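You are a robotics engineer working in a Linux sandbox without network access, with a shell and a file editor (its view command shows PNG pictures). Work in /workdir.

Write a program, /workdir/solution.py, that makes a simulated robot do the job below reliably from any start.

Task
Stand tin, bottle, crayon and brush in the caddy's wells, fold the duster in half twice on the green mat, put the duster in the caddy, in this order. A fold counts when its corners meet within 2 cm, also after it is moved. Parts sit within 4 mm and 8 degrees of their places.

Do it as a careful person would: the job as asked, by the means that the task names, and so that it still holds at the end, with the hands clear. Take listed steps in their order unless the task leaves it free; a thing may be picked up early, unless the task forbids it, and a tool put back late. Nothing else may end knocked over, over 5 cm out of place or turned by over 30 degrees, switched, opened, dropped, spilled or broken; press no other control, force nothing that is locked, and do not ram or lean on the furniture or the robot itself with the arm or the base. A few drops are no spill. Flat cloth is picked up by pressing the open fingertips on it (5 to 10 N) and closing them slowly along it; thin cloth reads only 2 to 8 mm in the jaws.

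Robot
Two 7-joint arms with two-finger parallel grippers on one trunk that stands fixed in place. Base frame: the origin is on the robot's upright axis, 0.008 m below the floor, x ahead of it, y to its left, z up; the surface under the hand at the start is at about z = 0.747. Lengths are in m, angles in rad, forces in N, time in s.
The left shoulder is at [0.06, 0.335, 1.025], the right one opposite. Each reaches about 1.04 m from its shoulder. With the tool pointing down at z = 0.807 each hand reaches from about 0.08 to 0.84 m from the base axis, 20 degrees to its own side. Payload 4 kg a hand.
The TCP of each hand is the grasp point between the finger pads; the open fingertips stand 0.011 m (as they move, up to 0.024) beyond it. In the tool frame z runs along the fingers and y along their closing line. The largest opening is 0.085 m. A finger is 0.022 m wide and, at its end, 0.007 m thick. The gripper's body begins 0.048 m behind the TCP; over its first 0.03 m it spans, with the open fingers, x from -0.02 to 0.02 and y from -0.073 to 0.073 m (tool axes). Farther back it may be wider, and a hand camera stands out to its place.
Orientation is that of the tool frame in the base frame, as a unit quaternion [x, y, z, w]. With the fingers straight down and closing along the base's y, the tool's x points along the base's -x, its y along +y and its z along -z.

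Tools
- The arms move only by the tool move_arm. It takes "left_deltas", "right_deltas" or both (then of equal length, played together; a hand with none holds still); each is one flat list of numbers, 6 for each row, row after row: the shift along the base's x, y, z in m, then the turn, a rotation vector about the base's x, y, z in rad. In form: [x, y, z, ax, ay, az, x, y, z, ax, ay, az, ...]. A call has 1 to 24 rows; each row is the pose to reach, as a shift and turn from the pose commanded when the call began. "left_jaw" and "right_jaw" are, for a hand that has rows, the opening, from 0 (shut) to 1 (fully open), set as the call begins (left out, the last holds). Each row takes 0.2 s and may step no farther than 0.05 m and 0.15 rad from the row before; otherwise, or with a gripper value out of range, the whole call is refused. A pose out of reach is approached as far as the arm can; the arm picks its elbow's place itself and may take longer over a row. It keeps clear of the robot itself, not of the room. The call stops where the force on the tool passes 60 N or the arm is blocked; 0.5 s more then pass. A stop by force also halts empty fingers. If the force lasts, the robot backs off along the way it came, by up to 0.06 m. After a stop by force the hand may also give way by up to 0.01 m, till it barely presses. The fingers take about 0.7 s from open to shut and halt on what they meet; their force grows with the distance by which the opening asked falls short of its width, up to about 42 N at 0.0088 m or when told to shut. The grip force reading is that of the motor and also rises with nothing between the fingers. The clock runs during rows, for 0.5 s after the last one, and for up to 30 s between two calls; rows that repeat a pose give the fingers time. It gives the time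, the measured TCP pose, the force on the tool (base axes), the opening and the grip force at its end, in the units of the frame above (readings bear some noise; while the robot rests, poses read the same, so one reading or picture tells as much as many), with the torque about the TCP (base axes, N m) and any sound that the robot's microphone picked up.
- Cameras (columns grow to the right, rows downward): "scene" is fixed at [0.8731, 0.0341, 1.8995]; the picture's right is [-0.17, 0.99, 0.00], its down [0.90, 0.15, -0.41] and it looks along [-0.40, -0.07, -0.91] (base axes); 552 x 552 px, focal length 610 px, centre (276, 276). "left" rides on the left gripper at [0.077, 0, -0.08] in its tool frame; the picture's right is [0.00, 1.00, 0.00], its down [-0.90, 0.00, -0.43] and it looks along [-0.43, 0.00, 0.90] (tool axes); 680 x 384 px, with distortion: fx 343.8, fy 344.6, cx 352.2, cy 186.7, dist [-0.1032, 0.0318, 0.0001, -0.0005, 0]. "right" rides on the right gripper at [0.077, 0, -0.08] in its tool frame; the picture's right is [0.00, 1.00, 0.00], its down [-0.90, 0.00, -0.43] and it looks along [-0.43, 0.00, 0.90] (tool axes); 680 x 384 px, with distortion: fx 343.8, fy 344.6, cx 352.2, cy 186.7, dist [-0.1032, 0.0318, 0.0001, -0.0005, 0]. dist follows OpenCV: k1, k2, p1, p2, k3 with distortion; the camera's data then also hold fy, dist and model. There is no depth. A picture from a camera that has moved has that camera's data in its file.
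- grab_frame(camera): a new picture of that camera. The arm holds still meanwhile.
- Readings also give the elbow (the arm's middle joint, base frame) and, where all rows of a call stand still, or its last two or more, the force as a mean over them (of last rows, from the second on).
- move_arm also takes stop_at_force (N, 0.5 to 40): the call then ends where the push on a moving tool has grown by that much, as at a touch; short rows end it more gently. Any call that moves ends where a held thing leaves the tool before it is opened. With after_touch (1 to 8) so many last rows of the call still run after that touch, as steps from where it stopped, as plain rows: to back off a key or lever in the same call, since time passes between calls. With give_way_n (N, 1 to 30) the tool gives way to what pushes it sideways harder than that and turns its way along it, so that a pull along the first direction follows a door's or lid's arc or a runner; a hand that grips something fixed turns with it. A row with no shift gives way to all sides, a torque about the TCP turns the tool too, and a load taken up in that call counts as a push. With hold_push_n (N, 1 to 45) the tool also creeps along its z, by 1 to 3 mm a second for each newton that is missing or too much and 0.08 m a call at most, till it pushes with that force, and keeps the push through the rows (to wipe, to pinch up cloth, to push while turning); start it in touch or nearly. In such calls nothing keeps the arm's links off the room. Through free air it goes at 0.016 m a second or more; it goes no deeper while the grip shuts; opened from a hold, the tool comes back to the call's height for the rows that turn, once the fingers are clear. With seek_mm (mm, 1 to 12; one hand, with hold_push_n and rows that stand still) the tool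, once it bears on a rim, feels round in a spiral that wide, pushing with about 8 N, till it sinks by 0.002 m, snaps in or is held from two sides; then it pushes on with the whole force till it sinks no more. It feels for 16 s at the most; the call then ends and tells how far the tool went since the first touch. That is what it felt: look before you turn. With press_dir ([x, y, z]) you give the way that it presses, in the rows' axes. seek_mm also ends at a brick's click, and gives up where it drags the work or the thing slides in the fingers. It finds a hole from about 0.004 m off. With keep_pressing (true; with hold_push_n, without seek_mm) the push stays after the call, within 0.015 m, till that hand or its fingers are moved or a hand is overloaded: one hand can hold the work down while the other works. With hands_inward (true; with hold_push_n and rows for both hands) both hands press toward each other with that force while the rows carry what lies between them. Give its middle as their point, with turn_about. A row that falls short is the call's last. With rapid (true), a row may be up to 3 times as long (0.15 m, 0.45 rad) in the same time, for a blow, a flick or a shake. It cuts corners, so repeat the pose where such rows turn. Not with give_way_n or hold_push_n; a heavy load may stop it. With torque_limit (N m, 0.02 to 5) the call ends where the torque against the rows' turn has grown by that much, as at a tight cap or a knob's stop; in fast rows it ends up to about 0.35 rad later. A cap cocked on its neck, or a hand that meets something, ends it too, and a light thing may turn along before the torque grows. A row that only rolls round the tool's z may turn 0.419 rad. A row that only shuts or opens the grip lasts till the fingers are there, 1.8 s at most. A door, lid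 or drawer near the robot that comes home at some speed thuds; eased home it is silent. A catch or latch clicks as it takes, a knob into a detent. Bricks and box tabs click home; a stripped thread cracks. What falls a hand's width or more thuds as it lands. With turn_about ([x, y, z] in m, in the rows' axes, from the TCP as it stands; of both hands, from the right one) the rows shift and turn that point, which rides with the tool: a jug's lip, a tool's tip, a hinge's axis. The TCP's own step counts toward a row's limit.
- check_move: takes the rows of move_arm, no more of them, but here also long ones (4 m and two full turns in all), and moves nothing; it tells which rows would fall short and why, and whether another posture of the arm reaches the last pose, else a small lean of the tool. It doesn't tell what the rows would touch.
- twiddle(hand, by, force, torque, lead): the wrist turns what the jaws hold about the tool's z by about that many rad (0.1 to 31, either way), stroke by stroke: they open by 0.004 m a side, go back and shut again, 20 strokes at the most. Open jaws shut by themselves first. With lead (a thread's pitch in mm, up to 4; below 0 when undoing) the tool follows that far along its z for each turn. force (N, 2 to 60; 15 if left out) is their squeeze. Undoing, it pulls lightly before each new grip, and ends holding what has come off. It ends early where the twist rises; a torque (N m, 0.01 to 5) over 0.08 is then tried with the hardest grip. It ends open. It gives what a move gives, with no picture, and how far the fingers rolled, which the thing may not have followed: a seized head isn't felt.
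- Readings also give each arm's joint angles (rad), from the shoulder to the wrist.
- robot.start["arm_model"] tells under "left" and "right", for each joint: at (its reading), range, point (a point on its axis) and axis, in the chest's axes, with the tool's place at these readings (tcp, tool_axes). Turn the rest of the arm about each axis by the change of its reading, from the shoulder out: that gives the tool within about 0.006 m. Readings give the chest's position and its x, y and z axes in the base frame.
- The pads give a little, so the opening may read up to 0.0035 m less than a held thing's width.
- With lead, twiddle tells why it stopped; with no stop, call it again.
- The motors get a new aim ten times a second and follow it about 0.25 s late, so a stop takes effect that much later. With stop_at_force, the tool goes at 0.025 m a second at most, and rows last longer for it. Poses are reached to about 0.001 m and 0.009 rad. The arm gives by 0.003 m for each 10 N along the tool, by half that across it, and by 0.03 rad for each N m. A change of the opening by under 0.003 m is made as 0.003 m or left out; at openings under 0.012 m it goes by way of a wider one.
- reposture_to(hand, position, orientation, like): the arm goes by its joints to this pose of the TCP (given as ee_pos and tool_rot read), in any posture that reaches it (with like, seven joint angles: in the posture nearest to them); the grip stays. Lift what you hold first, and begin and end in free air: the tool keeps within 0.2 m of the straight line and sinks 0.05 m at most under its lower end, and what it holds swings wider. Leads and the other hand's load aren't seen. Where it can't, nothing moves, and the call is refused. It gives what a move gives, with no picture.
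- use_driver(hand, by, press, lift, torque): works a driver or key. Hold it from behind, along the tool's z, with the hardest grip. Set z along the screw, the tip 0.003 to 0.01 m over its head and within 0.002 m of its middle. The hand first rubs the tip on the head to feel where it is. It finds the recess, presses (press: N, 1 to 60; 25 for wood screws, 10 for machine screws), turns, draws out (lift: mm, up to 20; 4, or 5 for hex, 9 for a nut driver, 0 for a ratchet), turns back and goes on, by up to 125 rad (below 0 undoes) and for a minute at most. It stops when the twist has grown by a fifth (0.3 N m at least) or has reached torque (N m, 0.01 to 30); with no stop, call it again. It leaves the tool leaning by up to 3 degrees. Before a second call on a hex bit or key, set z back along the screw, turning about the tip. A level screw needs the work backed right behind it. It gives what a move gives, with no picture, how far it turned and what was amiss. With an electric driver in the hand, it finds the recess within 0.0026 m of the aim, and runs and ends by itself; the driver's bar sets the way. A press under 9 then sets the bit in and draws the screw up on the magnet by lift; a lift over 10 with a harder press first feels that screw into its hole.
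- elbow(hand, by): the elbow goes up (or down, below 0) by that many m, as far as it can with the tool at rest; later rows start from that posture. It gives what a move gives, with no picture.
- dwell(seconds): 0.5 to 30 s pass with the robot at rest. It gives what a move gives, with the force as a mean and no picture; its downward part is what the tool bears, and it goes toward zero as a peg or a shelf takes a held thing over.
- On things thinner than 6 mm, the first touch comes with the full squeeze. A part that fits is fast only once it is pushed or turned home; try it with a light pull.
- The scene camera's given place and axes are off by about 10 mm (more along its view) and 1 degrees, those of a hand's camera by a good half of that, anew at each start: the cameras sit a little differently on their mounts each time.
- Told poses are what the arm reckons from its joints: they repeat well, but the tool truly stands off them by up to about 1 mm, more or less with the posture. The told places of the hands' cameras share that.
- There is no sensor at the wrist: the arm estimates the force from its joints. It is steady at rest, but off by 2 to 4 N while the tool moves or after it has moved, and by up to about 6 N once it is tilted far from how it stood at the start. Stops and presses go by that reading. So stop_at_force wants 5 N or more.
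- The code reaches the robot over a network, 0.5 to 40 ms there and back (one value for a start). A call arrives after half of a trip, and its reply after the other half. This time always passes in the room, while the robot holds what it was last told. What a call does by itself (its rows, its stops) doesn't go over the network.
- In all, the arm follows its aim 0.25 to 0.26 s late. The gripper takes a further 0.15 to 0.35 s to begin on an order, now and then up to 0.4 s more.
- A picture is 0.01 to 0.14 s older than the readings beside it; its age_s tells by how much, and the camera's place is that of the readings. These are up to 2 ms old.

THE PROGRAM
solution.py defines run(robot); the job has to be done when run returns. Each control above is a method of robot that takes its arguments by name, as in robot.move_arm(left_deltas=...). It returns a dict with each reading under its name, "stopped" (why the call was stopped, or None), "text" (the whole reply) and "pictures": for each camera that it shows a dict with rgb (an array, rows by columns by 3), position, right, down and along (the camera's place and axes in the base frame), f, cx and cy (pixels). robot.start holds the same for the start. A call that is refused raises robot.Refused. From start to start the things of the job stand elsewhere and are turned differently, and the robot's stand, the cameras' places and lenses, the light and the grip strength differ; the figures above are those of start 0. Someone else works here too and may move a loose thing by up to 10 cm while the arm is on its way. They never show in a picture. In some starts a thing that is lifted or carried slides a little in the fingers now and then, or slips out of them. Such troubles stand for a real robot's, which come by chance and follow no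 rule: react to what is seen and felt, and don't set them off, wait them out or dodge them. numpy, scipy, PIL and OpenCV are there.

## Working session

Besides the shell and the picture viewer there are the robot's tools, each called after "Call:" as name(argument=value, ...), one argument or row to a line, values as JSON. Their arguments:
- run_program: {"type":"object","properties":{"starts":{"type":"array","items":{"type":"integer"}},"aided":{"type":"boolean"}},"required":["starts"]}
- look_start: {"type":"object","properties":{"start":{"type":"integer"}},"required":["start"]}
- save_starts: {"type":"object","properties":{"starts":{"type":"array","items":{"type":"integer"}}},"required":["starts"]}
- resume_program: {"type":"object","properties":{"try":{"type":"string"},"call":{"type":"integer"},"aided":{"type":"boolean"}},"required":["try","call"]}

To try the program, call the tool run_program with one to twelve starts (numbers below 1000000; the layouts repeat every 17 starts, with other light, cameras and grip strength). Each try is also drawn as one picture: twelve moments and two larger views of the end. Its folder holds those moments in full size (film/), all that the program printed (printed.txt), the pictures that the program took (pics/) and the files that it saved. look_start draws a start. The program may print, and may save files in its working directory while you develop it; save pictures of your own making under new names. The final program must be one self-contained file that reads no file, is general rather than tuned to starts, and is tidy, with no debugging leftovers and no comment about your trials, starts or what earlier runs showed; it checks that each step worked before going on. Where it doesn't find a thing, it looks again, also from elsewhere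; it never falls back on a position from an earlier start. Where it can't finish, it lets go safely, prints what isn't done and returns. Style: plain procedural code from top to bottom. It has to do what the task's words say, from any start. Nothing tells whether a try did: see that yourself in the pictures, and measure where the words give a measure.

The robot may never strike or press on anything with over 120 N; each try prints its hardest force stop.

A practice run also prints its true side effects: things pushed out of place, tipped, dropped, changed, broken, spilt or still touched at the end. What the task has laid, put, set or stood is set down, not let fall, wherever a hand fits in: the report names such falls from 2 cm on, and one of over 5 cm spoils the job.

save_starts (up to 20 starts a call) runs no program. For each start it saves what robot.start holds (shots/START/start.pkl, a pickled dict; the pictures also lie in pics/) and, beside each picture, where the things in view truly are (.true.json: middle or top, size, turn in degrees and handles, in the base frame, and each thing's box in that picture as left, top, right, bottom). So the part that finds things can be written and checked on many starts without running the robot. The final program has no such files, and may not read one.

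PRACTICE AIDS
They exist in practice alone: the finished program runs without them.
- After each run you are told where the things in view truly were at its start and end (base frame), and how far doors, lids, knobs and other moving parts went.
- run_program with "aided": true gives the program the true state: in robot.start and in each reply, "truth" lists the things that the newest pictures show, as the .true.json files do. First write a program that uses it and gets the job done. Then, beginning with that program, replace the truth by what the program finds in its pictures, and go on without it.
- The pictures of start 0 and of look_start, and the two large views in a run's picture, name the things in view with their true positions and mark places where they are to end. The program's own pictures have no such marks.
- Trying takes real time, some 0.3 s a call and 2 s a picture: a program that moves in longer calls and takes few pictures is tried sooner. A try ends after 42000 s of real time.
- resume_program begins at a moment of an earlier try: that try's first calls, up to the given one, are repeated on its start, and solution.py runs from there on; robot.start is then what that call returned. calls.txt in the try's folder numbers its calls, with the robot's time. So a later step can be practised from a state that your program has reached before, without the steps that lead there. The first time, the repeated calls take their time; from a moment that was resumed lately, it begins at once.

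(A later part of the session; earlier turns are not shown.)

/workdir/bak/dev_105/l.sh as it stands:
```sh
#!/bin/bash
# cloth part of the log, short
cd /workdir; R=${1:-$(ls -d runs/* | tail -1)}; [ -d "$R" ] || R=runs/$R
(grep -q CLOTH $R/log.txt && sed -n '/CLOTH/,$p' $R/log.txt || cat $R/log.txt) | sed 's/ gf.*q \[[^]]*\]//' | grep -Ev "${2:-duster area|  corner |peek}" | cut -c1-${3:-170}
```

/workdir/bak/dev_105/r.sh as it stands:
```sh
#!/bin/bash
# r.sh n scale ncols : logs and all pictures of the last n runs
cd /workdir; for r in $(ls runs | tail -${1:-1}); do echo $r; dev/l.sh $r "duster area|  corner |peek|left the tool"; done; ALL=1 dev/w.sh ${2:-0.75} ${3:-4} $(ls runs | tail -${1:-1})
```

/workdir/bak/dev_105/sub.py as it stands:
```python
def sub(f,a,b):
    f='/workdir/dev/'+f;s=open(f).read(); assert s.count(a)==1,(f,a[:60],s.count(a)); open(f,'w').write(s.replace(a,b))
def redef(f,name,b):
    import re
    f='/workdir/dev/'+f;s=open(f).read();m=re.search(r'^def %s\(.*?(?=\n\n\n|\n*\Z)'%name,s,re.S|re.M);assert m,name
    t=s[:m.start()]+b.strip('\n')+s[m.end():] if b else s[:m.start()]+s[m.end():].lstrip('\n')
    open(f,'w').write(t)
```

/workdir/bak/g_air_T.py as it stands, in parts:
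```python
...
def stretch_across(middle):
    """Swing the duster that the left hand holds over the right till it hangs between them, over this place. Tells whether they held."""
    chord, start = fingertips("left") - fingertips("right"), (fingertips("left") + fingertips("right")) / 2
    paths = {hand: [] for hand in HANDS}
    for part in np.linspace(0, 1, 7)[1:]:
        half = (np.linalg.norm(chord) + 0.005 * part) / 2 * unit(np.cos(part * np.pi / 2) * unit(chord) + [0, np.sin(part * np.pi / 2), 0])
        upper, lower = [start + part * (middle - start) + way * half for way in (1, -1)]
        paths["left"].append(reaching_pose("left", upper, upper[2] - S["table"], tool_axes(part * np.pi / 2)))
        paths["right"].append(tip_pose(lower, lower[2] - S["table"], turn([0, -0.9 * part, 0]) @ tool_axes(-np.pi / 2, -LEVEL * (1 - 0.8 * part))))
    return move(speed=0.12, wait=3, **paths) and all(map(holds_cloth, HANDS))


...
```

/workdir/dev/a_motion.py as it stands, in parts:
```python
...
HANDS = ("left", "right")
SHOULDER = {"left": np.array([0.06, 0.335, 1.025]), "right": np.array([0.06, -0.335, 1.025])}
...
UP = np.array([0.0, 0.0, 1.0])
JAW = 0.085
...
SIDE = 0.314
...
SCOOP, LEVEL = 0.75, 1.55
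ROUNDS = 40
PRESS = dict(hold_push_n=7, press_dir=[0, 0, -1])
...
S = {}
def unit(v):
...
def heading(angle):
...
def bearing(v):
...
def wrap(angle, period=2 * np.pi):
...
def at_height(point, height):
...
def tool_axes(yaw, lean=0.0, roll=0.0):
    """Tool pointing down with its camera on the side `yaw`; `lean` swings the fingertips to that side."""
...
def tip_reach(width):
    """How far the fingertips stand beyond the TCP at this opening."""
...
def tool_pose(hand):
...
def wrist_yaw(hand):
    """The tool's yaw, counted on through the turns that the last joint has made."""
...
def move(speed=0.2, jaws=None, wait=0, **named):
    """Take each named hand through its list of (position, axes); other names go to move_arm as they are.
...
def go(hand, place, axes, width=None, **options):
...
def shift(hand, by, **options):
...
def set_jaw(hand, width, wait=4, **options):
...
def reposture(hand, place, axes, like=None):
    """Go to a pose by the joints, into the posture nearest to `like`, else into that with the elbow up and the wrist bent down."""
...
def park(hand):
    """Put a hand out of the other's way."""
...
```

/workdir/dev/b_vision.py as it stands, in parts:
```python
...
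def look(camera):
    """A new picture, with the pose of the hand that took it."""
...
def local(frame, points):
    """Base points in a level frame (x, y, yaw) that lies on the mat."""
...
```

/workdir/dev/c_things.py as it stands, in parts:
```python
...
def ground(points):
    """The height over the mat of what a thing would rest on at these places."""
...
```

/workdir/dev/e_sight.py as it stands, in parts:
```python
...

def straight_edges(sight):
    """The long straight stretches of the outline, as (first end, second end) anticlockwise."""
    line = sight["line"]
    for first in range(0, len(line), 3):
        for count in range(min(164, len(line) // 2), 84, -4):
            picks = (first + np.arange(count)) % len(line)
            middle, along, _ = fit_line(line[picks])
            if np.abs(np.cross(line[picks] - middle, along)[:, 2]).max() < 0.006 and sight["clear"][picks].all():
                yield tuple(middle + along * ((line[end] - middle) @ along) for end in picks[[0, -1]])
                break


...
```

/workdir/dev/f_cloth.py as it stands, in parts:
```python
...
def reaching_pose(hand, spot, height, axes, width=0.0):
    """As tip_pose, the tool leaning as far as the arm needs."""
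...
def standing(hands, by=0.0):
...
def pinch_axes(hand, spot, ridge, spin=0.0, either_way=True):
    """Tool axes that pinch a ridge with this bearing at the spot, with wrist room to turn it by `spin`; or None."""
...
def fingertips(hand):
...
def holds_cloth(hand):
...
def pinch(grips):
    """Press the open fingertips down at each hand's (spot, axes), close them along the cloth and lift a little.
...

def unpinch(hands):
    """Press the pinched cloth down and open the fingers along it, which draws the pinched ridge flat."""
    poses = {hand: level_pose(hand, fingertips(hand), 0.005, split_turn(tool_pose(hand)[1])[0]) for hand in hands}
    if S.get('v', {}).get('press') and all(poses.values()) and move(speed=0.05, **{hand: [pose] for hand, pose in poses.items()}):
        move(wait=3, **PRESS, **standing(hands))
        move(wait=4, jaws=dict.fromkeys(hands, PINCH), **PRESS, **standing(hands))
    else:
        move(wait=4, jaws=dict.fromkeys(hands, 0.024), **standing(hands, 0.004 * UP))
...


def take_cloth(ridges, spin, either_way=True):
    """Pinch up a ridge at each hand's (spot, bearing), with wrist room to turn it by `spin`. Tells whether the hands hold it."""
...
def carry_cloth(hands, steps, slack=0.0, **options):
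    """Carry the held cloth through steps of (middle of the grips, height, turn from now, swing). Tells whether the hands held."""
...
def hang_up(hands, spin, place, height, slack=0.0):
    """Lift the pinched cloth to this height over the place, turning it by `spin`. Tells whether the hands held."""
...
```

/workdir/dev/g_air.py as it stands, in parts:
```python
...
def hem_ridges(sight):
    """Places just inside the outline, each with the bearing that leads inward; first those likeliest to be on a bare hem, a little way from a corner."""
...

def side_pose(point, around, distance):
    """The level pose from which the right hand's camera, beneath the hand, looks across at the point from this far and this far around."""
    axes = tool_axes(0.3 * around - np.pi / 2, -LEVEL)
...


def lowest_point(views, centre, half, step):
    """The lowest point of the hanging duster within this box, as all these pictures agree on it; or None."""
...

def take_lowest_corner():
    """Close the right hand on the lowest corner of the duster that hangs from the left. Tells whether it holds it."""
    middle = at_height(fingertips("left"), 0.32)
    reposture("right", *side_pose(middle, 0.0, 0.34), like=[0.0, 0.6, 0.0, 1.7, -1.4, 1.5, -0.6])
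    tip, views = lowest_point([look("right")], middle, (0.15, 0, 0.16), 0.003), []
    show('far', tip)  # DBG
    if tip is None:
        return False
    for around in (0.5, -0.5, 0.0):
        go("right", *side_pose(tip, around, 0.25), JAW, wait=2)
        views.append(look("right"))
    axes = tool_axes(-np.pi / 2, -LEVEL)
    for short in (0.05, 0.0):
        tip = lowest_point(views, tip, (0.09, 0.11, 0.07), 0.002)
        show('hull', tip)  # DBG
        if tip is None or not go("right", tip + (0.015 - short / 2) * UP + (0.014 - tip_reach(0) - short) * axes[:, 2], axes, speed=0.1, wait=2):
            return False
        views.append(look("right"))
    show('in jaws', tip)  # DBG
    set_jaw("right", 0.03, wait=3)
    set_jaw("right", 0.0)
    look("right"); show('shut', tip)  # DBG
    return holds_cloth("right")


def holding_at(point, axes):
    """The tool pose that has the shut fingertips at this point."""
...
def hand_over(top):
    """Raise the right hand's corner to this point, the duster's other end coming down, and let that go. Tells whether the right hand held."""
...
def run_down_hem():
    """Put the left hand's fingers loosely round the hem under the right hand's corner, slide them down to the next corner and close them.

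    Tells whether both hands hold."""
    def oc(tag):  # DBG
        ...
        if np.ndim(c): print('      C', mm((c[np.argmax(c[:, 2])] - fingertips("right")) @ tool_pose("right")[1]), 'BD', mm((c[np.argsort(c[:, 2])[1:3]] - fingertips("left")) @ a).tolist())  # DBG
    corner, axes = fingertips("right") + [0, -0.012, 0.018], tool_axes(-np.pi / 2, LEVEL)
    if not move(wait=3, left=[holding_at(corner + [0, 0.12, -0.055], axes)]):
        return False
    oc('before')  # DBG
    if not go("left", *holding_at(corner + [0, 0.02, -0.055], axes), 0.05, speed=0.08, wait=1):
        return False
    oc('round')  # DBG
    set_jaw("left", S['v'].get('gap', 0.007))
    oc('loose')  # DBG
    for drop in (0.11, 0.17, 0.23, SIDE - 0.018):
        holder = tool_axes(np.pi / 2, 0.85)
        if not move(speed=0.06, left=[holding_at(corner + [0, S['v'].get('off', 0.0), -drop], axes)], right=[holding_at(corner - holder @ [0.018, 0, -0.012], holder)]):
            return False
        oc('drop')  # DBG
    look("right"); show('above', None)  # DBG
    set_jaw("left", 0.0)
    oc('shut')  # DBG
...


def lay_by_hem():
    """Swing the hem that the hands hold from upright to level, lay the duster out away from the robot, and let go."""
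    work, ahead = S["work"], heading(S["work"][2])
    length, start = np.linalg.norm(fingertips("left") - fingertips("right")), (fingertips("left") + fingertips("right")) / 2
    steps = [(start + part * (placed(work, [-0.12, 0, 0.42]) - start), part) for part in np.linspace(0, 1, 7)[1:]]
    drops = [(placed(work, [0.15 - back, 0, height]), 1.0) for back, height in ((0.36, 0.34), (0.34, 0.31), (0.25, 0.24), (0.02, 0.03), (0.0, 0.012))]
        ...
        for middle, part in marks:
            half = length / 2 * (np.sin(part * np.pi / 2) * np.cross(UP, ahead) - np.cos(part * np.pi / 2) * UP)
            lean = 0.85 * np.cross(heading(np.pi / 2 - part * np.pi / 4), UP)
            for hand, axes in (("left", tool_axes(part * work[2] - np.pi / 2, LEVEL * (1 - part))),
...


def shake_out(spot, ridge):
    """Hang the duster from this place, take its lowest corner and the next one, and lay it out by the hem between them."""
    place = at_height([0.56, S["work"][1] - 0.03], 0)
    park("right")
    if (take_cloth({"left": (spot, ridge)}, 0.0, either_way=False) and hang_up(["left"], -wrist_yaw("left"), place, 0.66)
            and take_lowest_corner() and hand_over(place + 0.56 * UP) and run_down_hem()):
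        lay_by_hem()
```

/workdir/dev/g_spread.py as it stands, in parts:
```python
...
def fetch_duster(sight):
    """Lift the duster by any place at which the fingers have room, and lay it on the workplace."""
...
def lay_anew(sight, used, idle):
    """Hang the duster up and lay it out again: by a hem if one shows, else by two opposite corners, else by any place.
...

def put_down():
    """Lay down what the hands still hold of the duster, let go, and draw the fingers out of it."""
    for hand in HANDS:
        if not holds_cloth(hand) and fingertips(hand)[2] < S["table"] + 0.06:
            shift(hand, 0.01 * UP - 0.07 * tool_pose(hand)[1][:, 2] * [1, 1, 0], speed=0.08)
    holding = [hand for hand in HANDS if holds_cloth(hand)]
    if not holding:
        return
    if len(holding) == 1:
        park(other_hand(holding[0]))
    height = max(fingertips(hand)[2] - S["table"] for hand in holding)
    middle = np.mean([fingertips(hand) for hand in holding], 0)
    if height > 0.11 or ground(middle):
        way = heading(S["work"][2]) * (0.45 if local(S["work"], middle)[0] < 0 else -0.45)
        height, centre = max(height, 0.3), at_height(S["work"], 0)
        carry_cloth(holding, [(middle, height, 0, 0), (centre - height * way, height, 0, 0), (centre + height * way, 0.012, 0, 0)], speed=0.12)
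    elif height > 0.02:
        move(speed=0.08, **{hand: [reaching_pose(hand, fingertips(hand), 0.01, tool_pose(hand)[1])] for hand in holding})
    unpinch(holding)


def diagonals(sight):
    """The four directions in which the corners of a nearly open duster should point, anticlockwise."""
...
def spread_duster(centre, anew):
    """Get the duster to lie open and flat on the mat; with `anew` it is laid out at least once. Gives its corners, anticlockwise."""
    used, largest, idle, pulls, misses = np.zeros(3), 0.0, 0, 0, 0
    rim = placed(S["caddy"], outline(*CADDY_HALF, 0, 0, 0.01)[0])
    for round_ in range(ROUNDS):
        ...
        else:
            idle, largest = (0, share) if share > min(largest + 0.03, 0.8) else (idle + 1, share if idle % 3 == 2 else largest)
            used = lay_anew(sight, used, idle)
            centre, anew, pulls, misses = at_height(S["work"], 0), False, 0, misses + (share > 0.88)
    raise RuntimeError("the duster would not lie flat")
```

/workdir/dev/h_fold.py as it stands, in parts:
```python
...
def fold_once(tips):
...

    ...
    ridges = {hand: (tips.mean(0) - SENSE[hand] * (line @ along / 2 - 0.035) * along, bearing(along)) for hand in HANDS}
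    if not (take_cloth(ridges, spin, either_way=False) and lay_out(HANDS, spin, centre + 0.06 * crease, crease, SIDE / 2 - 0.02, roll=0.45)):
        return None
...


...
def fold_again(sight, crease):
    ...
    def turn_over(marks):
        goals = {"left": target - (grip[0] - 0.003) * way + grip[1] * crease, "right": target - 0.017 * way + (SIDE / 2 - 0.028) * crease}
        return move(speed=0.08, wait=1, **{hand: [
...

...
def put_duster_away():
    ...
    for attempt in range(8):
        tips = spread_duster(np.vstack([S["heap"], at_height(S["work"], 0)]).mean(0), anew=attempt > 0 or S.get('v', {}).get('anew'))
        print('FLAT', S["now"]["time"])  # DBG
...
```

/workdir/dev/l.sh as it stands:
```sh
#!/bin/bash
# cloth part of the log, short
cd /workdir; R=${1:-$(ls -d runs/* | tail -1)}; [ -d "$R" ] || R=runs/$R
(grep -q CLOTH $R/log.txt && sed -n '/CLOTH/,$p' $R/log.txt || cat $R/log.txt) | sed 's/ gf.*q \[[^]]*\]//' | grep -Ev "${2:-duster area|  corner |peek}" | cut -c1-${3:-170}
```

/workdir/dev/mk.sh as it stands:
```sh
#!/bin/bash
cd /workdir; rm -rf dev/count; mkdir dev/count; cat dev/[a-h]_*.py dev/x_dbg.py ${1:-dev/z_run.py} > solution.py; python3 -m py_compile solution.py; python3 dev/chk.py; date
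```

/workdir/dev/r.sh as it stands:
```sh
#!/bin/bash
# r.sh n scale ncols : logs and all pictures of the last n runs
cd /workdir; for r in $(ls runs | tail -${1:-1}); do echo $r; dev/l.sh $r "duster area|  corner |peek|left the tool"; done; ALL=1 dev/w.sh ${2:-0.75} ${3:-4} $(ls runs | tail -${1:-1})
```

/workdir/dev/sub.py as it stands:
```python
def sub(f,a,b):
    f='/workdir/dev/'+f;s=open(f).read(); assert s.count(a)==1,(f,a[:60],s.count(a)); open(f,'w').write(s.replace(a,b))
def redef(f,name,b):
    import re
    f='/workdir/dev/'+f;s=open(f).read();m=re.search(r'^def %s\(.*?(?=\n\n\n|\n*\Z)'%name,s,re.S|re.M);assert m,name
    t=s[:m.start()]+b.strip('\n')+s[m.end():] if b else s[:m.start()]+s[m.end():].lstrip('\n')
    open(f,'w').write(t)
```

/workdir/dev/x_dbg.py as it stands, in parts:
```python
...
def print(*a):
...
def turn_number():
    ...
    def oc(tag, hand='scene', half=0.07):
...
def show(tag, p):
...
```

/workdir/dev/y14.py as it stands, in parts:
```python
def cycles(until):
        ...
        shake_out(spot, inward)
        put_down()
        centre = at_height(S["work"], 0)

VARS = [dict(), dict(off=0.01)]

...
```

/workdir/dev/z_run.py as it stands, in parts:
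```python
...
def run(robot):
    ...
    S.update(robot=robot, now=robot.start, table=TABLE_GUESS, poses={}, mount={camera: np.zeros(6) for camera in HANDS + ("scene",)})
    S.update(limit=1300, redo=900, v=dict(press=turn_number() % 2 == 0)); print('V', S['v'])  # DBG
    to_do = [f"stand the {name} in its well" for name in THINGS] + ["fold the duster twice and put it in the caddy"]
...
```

View /workdir/dev/t.png

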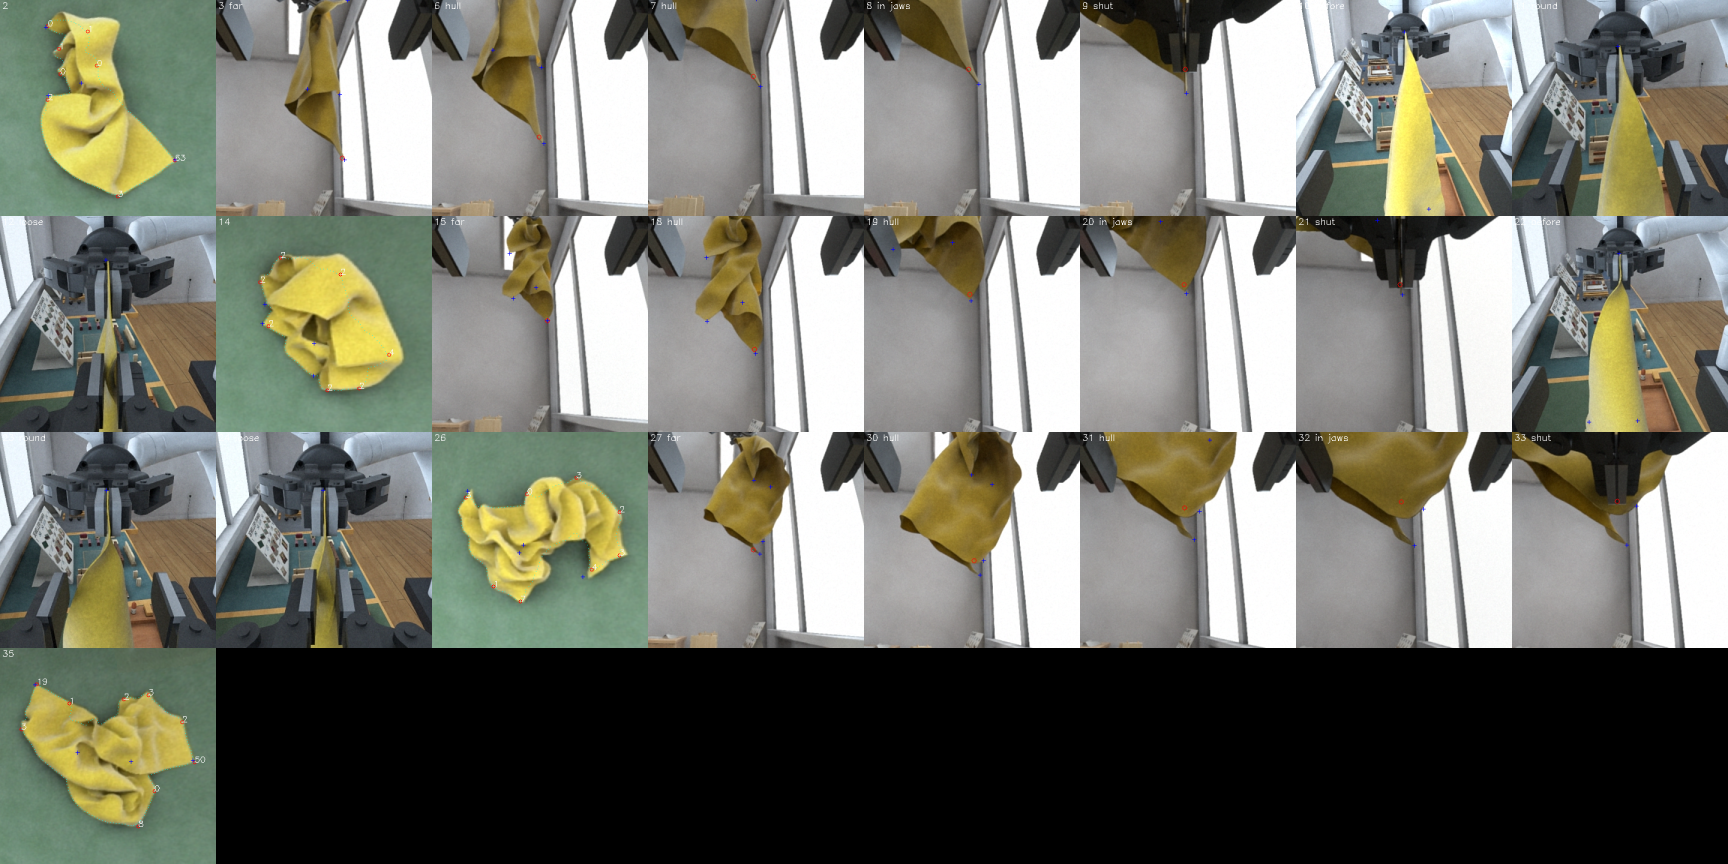

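```bash
cd /workdir; cat > /tmp/p.py <<'P'
import sys; sys.path.insert(0,'/workdir/dev')
from sub import *
redef('g_air.py','side_pose','''
def side_pose(point, around, distance, dip=0.0):
    """The pose from which the right hand's camera, beneath the hand, looks across at the point from this far and this far around."""
    axes = tool_axes(0.3 * around - np.pi / 2, dip - LEVEL)
    return point - distance * heading(np.pi / 2 + around) + (0.2 * dip - 0.06) * UP - axes @ [0.077, 0, -0.08], axes
''')
redef('g_air.py','take_lowest_corner','''
def take_lowest_corner():
    """Close the right hand on the lowest corner of the duster that hangs from the left. Tells whether it holds it."""
    middle = at_height(fingertips("left"), 0.32)
    reposture("right", *side_pose(middle, 0.0, 0.34), like=[0.0, 0.6, 0.0, 1.7, -1.4, 1.5, -0.6])
    views = [look("right")]
    tip = lowest_point(views, middle, (0.15, 0, 0.16), 0.003)
    show('far', tip)  # DBG
    if tip is None:
        return False
    for around, dip in ((0.55, 0.25), (0.0, 0.6), (-0.55, 0.25)):
        go("right", *side_pose(tip, around, 0.25, dip), JAW, wait=2)
        views.append(look("right"))
    axes = tool_axes(-np.pi / 2, -LEVEL)
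    for short in (0.07, 0.0):
        tip = lowest_point(views, tip, (0.09, 0.11, 0.07), 0.002)
        if tip is None or not go("right", tip + (0.012 - short / 3) * UP + (0.034 - tip_reach(0) - short) * axes[:, 2], axes, speed=0.12, wait=2):
            return False
        views.append(look("right"))
    show('in jaws', tip)  # DBG
    set_jaw("right", 0.03, wait=3)
    set_jaw("right", 0.0)
    return holds_cloth("right")
''')
sub('g_air.py','''[0, -0.012, 0.018], tool_axes(-np.pi / 2, LEVEL)''','''[0, -0.032, 0.017], tool_axes(-np.pi / 2, LEVEL)''')
sub('g_air.py','''[0, 0.12, -0.055]''','''[0, 0.12, -0.043]''')
sub('g_air.py','''[0, 0.02, -0.055], axes), 0.05,''','''[0, 0.017, -0.043], axes), 0.04,''')
sub('g_air.py','''    for drop in (0.11, 0.17, 0.23, SIDE - 0.018):
        holder = tool_axes(np.pi / 2, 0.85)
        if not move(speed=0.06, left=[holding_at(corner + [0, S['v'].get('off', 0.0), -drop], axes)], right=[holding_at(corner - holder @ [0.018, 0, -0.012], holder)]):
''','''    for drop in (0.09, 0.15, 0.22, SIDE - 0.035):
        if not go("left", *holding_at(corner + [0, S['v'].get('off', 0.01), -drop], axes), speed=0.06):
''')
sub('g_air.py','''    look("right"); show('above', None)  # DBG
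''','')
sub('g_air.py','''lean = 0.85 * np.cross''','''lean = (LEVEL - 0.7 * part) * np.cross''')
sub('y14.py',"dict(off=0.01)","dict(off=-0.005)")
redef('g_spread.py','put_down','''
def put_down():
    """Lay down what the hands still hold of the duster, let go, and draw the fingers out of it."""
    if all(map(holds_cloth, HANDS)) and fingertips("right")[2] > S["table"] + 0.11:
        set_jaw("left", 0.03)
    holding = [hand for hand in HANDS if holds_cloth(hand)]
    for hand in set(HANDS) - set(holding):
        shift(hand, 0.01 * UP * (fingertips(hand)[2] < S["table"] + 0.06) - 0.07 * tool_pose(hand)[1][:, 2] * [1, 1, 0], speed=0.08)
        if holding:
            park(hand)
    if not holding:
        return
    height = max(fingertips(hand)[2] - S["table"] for hand in holding)
    middle = np.mean([fingertips(hand) for hand in holding], 0)
    if height > 0.11 or ground(middle):
        way = heading(S["work"][2]) * (0.13 if local(S["work"], middle)[0] < 0.06 else -0.13)
        centre = at_height(S["work"], 0)
        carry_cloth(holding, [(middle, np.clip(height, 0.3, 0.45), 0, 0), (centre - way, 0.3, 0, 0), (centre + way, 0.012, 0, 0)], speed=0.15)
    elif height > 0.02:
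        move(speed=0.08, **{hand: [reaching_pose(hand, fingertips(hand), 0.01, tool_pose(hand)[1])] for hand in holding})
    unpinch(holding)
''')
P
python3 /tmp/p.py; dev/mk.sh dev/y14.py
```

```text
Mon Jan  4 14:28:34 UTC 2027
```

Call:
resume_program(
  try="105_start131",
  call=107,
  aided=true,
)

```text
start 131: the program ran to its end; ended at 477 s after 159 calls; force stops 0; side effects: none; picture: runs/109_start131/film.png
truly, at the start (base frame, m): caddy middle [0.495, -0.105, 0.744], turned -176.0 degrees; wax tin middle [0.352, 0.119, 0.745], turned 85.0 degrees; oil bottle middle [0.624, 0.196, 0.771], turned 50.0 degrees; filler crayon middle [0.407, 0.155, 0.764], turned 40.0 degrees; buffing brush middle [0.576, 0.114, 0.747], turned -164.0 degrees; duster middle [0.473, 0.398, 0.753], its own corners [[0.573, 0.458, 0.732], [0.492, 0.406, 0.732], [0.38, 0.27, 0.732], [0.473, 0.454, 0.732]], 27% lying open; green mat top [0.607, 0.163, 0.731], turned 98.0 degrees; caddy top [0.493, -0.072, 0.736], turned 4.0 degrees; scrap tray middle [0.323, 0.616, 0.742], turned -82.0 degrees; shelf unit middle [0.466, 0.773, 0.779], turned -82.0 degrees; cherry insert middle [0.378, 0.768, 0.768], turned -82.0 degrees
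truly, at the end (base frame, m): caddy middle [0.495, -0.105, 0.744], turned -176.0 degrees; wax tin middle [0.584, -0.212, 0.758], turned 32.0 degrees; oil bottle middle [0.523, -0.217, 0.783], turned -5.0 degrees; filler crayon middle [0.47, -0.221, 0.776], turned -4.0 degrees; buffing brush middle [0.415, -0.226, 0.759], turned 95.0 degrees; duster middle [0.568, 0.323, 0.732], its own corners [[0.455, 0.517, 0.733], [0.756, 0.423, 0.732], [0.68, 0.132, 0.732], [0.38, 0.213, 0.733]], 98% lying open; green mat top [0.607, 0.163, 0.731], turned 98.0 degrees; caddy top [0.493, -0.072, 0.736], turned 4.0 degrees; scrap tray middle [0.323, 0.616, 0.742], turned -82.0 degrees
```

```bash
cd /workdir; dev/r.sh 1 0.6 8 | grep -v "drop\|hull"
```

```text
109_start131
  0 CLOTH [0.511 0.269 0.127]
  2 ROUND 0 187.5 area 0.24 211/0 159/0 1/0 355/0
  2 VAR {}
  2    pinched 34 {'left': ([0.422, 0.332], 0.0017)}
  2   !reposture 221.2 right [0.5595, -0.0205, 1.0666] F [-0.3, 0.9, 1.3] w 0.0847 
  3    far [578 238 292] err [ -6 -23   4] next 87 [0.0017, 0.0847]
  8    in jaws [579 262 295] err [-6  1  7] next 87 [0.0017, 0.0847]
 10 ROUND 1 257.2 area 0.38 327/0 350/0 61/0 1/2
 10 VAR {'off': -0.005}
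 10    pinched 34 {'left': ([0.439, 0.207], 0.0017)}
 10   !reposture 291.0 right [0.5599, -0.0192, 1.066] F [-1.3, -1.2, 1.0] w 0.0852 
 11    far [506 239 310] err [  1 -18  -3] next 81 [0.0017, 0.0852]
 16    in jaws [504 255 315] err [-1 -1  3] next 82 [0.0017, 0.0852]
 17    before None  [0.0852, 0.0017]
 17       C [ 11   0 -33] BD [[-265, 37, 157], [-239, -64, 98]]
 18    round None  [0.0396, 0.0017]
 18       C [ 11   0 -33] BD [[-268, 37, 44], [-243, -65, -11]]
 19    loose None  [0.0077, 0.0017]
 19       C [ 11   1 -33] BD [[-267, 41, 35], [-242, -66, -17]]
 20       C [ 11   0 -33] BD [[-221, 28, 23], [-193, -63, -72]]
 21       C [ 12   0 -33] BD [[-162, 19, 46], [-136, -11, -121]]
 22       C [ 11   0 -33] BD [[-89, 41, 55], [-75, 4, -96]]
 23       C [ 11   0 -33] BD [[-29, 53, 40], [-23, -3, -75]]
 24    shut None  [0.0017, 0.0017]
 24       C [ 11   0 -33] BD [[-30, 50, 41], [-23, -6, -73]]
 28 ROUND 2 369.0 area 0.96 5/0 7/0 13/5 1/0
 28 VAR {}
 28    pinched 34 {'left': ([0.48, 0.189], 0.0019)}
 28   !reposture 404.0 right [0.5598, -0.0188, 1.0664] F [-0.5, -0.8, 0.4] w 0.0847 
 29    far [558 239 316] err [-1 -1  2] next 60 [0.0019, 0.0847]
 34    in jaws [559 236 321] err [-1 -6  7] next 59 [0.0019, 0.0847]
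 35    before None  [0.0852, 0.0017]
 35       C [ 13   1 -24] BD [[-260, 50, 113], [-249, -74, 88]]
 36    round None  [0.0401, 0.0017]
 36       C [ 13   1 -24] BD [[-262, 53, 9], [-252, -70, -15]]
 37    loose None  [0.0065, 0.0017]
 37       C [ 14   1 -24] BD [[-262, 53, 8], [-251, -69, -20]]
 38       C [ 14   1 -24] BD [[-215, 51, 7], [-196, -64, -86]]
 39       C [ 14   1 -24] BD [[-155, 56, 8], [-138, -37, -112]]
 40       C [ 14   1 -24] BD [[-83, 64, 9], [-75, 11, -95]]
 41       C [ 14   1 -24] BD [[-26, -1, -75], [-23, 72, 2]]
 42    shut None  [0.0017, 0.0017]
 42       C [ 14   1 -24] BD [[-24, 64, 12], [-25, 1, -75]]
 46 ROUND 3 476.9 area 0.99 1/1 13/0 0/0 4/1
```

View /workdir/dev/t.png

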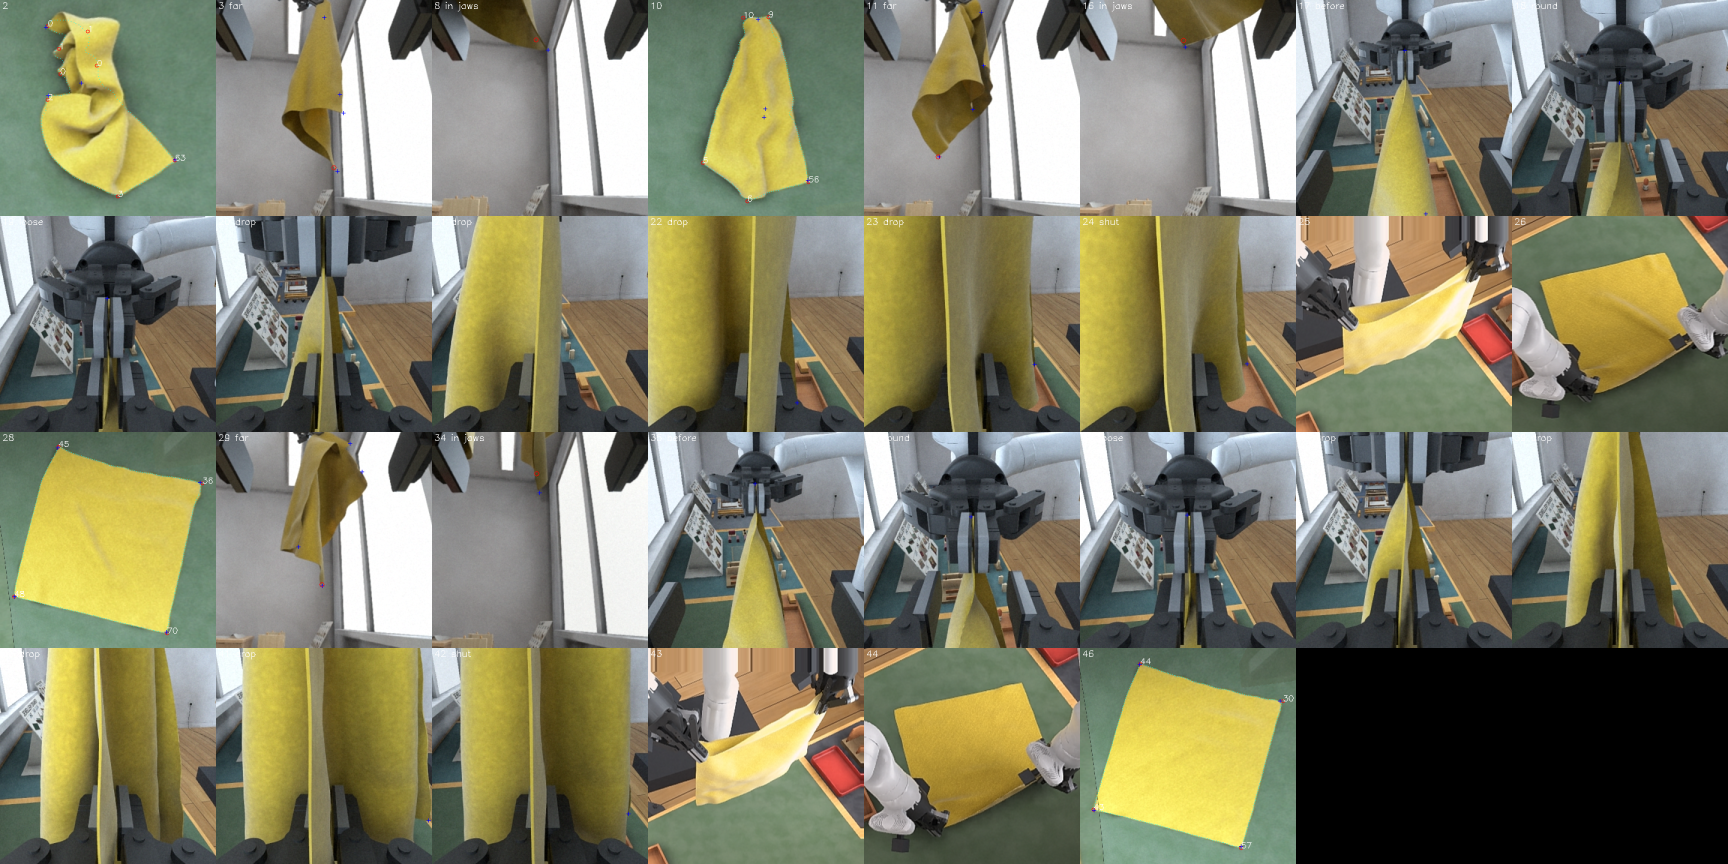

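```bash
cd /workdir; cat > /tmp/p.py <<'P'
import sys; sys.path.insert(0,'/workdir/dev')
from sub import *
for f in 'see_closely hang_by_corner stretch likely_hems hem_grips lay_anew'.split(): redef('g_spread.py',f,'')
redef('e_sight.py','straight_edges','')
redef('g_air.py','take_lowest_corner','''
def take_lowest_corner():
    """Close the right hand on the lowest corner of the duster that hangs from the left. Tells whether it holds it."""
    middle, axes = at_height(fingertips("left"), 0.32), tool_axes(-np.pi / 2, -LEVEL)
    reposture("right", *side_pose(middle, 0.0, 0.34), like=[0.0, 0.6, 0.0, 1.7, -1.4, 1.5, -0.6])
    for spin in (0.0, 0.9, -1.8):
        if not go("right", *side_pose(middle, 0.0, 0.34), JAW) or spin and not carry_cloth(["left"], [(middle, HANG, spin, 0.0)], wait=8):
            return False
        views = [look("right")]
        tip = lowest_point(views, middle, (0.15, 0, 0.16), 0.003)
        show('far', tip)  # DBG
        if tip is None:
            return False
        for around, dip in ((0.55, 0.25), (0.0, 0.6), (-0.55, 0.25)):
            go("right", *side_pose(tip, around, 0.25, dip), wait=2)
            views.append(look("right"))
        for short in (0.07, 0.0):
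            tip = lowest_point(views + ([] if short else [look("right")]), tip, (0.09, 0.11, 0.07), 0.002)
            if tip is None or not go("right", *holding_at(tip + (0.015 - short / 3) * UP + (0.035 - short) * axes[:, 2], axes), speed=0.12, wait=2):
                return False
        look("right"); show('in jaws', tip)  # DBG
        set_jaw("right", 0.03, wait=3)
        look("right"); show('half', tip)  # DBG
        set_jaw("right", 0.0)
        print('ACT', 'c' if holds_cloth("right") else 'o')  # DBG
        if holds_cloth("right"):
            return True
    return False
''')
sub('a_motion.py','ROUNDS = 40','HANG = 0.66\nROUNDS = 40')
redef('g_air.py','shake_out','''
def shake_out(spot, ridge):
    """Hang the duster from this place, take its lowest corner and the next one, and lay it out by the hem between them."""
    place = at_height([0.56, max(S["work"][1] - 0.05, 0.1)], 0)
    S['v'] = VARS[S['n'] % len(VARS)]; S['n'] += 1; print('VAR', S['v'])  # DBG
    park("right")
    if (take_cloth({"left": (spot, ridge)}, 0.0, either_way=False) and hang_up(["left"], -wrist_yaw("left"), place, HANG)
            and take_lowest_corner() and hand_over(place + 0.56 * UP) and run_down_hem()):
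        print('ACT h')  # DBG
        lay_by_hem()
''')
sub('g_air.py','''    for drop in (0.09, 0.15, 0.22, SIDE - 0.035):
        if not go("left", *holding_at(corner + [0, S['v'].get('off', 0.01), -drop], axes), speed=0.06):
            return False
        oc('drop')  # DBG
''','''    if not move(speed=0.07, left=[holding_at(corner + [0, out, -drop], axes) for out, drop in ((0.012, 0.1), (S['v']['off'], SIDE - 0.035))]):
        return False
''')
sub('g_air.py','''    oc('before')  # DBG\n''','')
sub('g_air.py','''    oc('loose')  # DBG\n''','')
sub('g_air.py',"S['v'].get('gap', 0.007)","0.007")
sub('g_air.py','''    length, start = np.linalg.norm(fingertips("left") - fingertips("right")), (fingertips("left") + fingertips("right")) / 2
''','''    chord, start = fingertips("left") - fingertips("right"), (fingertips("left") + fingertips("right")) / 2
''')
sub('g_air.py','''            half = length / 2 * (np.sin(part * np.pi / 2) * np.cross(UP, ahead) - np.cos(part * np.pi / 2) * UP)
''','''            level = np.cross(UP, ahead) - 0.1 * ahead
            half = np.linalg.norm(chord) / 2 * unit(np.sin(part * np.pi / 2) * level + np.cos(part * np.pi / 2) * unit(chord))
''')
sub('g_spread.py','''    used, largest, idle, pulls, misses = np.zeros(3), 0.0, 0, 0, 0
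''','''    pulls, misses = 0, 0
''')
sub('g_spread.py','''            idle, largest = (0, share) if share > min(largest + 0.03, 0.8) else (idle + 1, share if idle % 3 == 2 else largest)
            used = lay_anew(sight, used, idle)
''','''            lay_anew(sight, round_ % 3)
''')
sub('g_spread.py','''def put_down():''','''def lay_anew(sight, choice):
    """Shake the duster out, lifting it by one of the best places at its edge; where the left hand finds none, fetch it first."""
    ridges = [(spot, ridge) for spot, ridge in hem_ridges(sight) if abs(wrap(ridge - bearing(spot - SHOULDER["left"]) + 0.25)) < 2.6
              and not ground(spot) and pinch_axes("left", spot, ridge, either_way=False) is not None]
    if len(ridges) > 5:
        shake_out(*ridges[2 * choice])
    else:
        fetch_duster(sight)
    put_down()


def put_down():''')
sub('f_cloth.py','''            return False
    return pinch(grips)''','''            return False
        if abs(S["now"][hand + "_joint angles"][2] - 0.1) > 0.25:
            reposture(hand, *pose)
    return pinch(grips)''')
redef('f_cloth.py','unpinch','''
def unpinch(hands):
    """Open the fingers and draw them out of the cloth."""
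    move(wait=4, jaws=dict.fromkeys(hands, 0.024), **standing(hands, 0.004 * UP))
    move(speed=0.08, **{hand: [(place + 0.035 * UP - 0.06 * axes[:, 2] * [1, 1, 0], axes)] for hand in hands for place, axes in [tool_pose(hand)]})
''')
sub('h_fold.py','SIDE / 2 - 0.02, roll=0.45)','SIDE / 2 - 0.02, roll=0.45, over=0.03)')
sub('h_fold.py','(grip[0] - 0.003) * way','(np.clip(grip[0], 0.012, 0.021) - 0.008) * way')
sub('h_fold.py',''' or S.get('v', {}).get('anew'))''',')')
sub('z_run.py','''S.update(limit=1300, redo=900, v=dict(press=turn_number() % 2 == 0)); print('V', S['v'])''','''S.update(limit=750, redo=600, n=turn_number())''')
P
python3 /tmp/p.py; echo "VARS = [dict(off=0.045), dict(off=0.06), dict(off=0.075)]" >> dev/x_dbg.py; dev/mk.sh
```

```text
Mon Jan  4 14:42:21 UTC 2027
```

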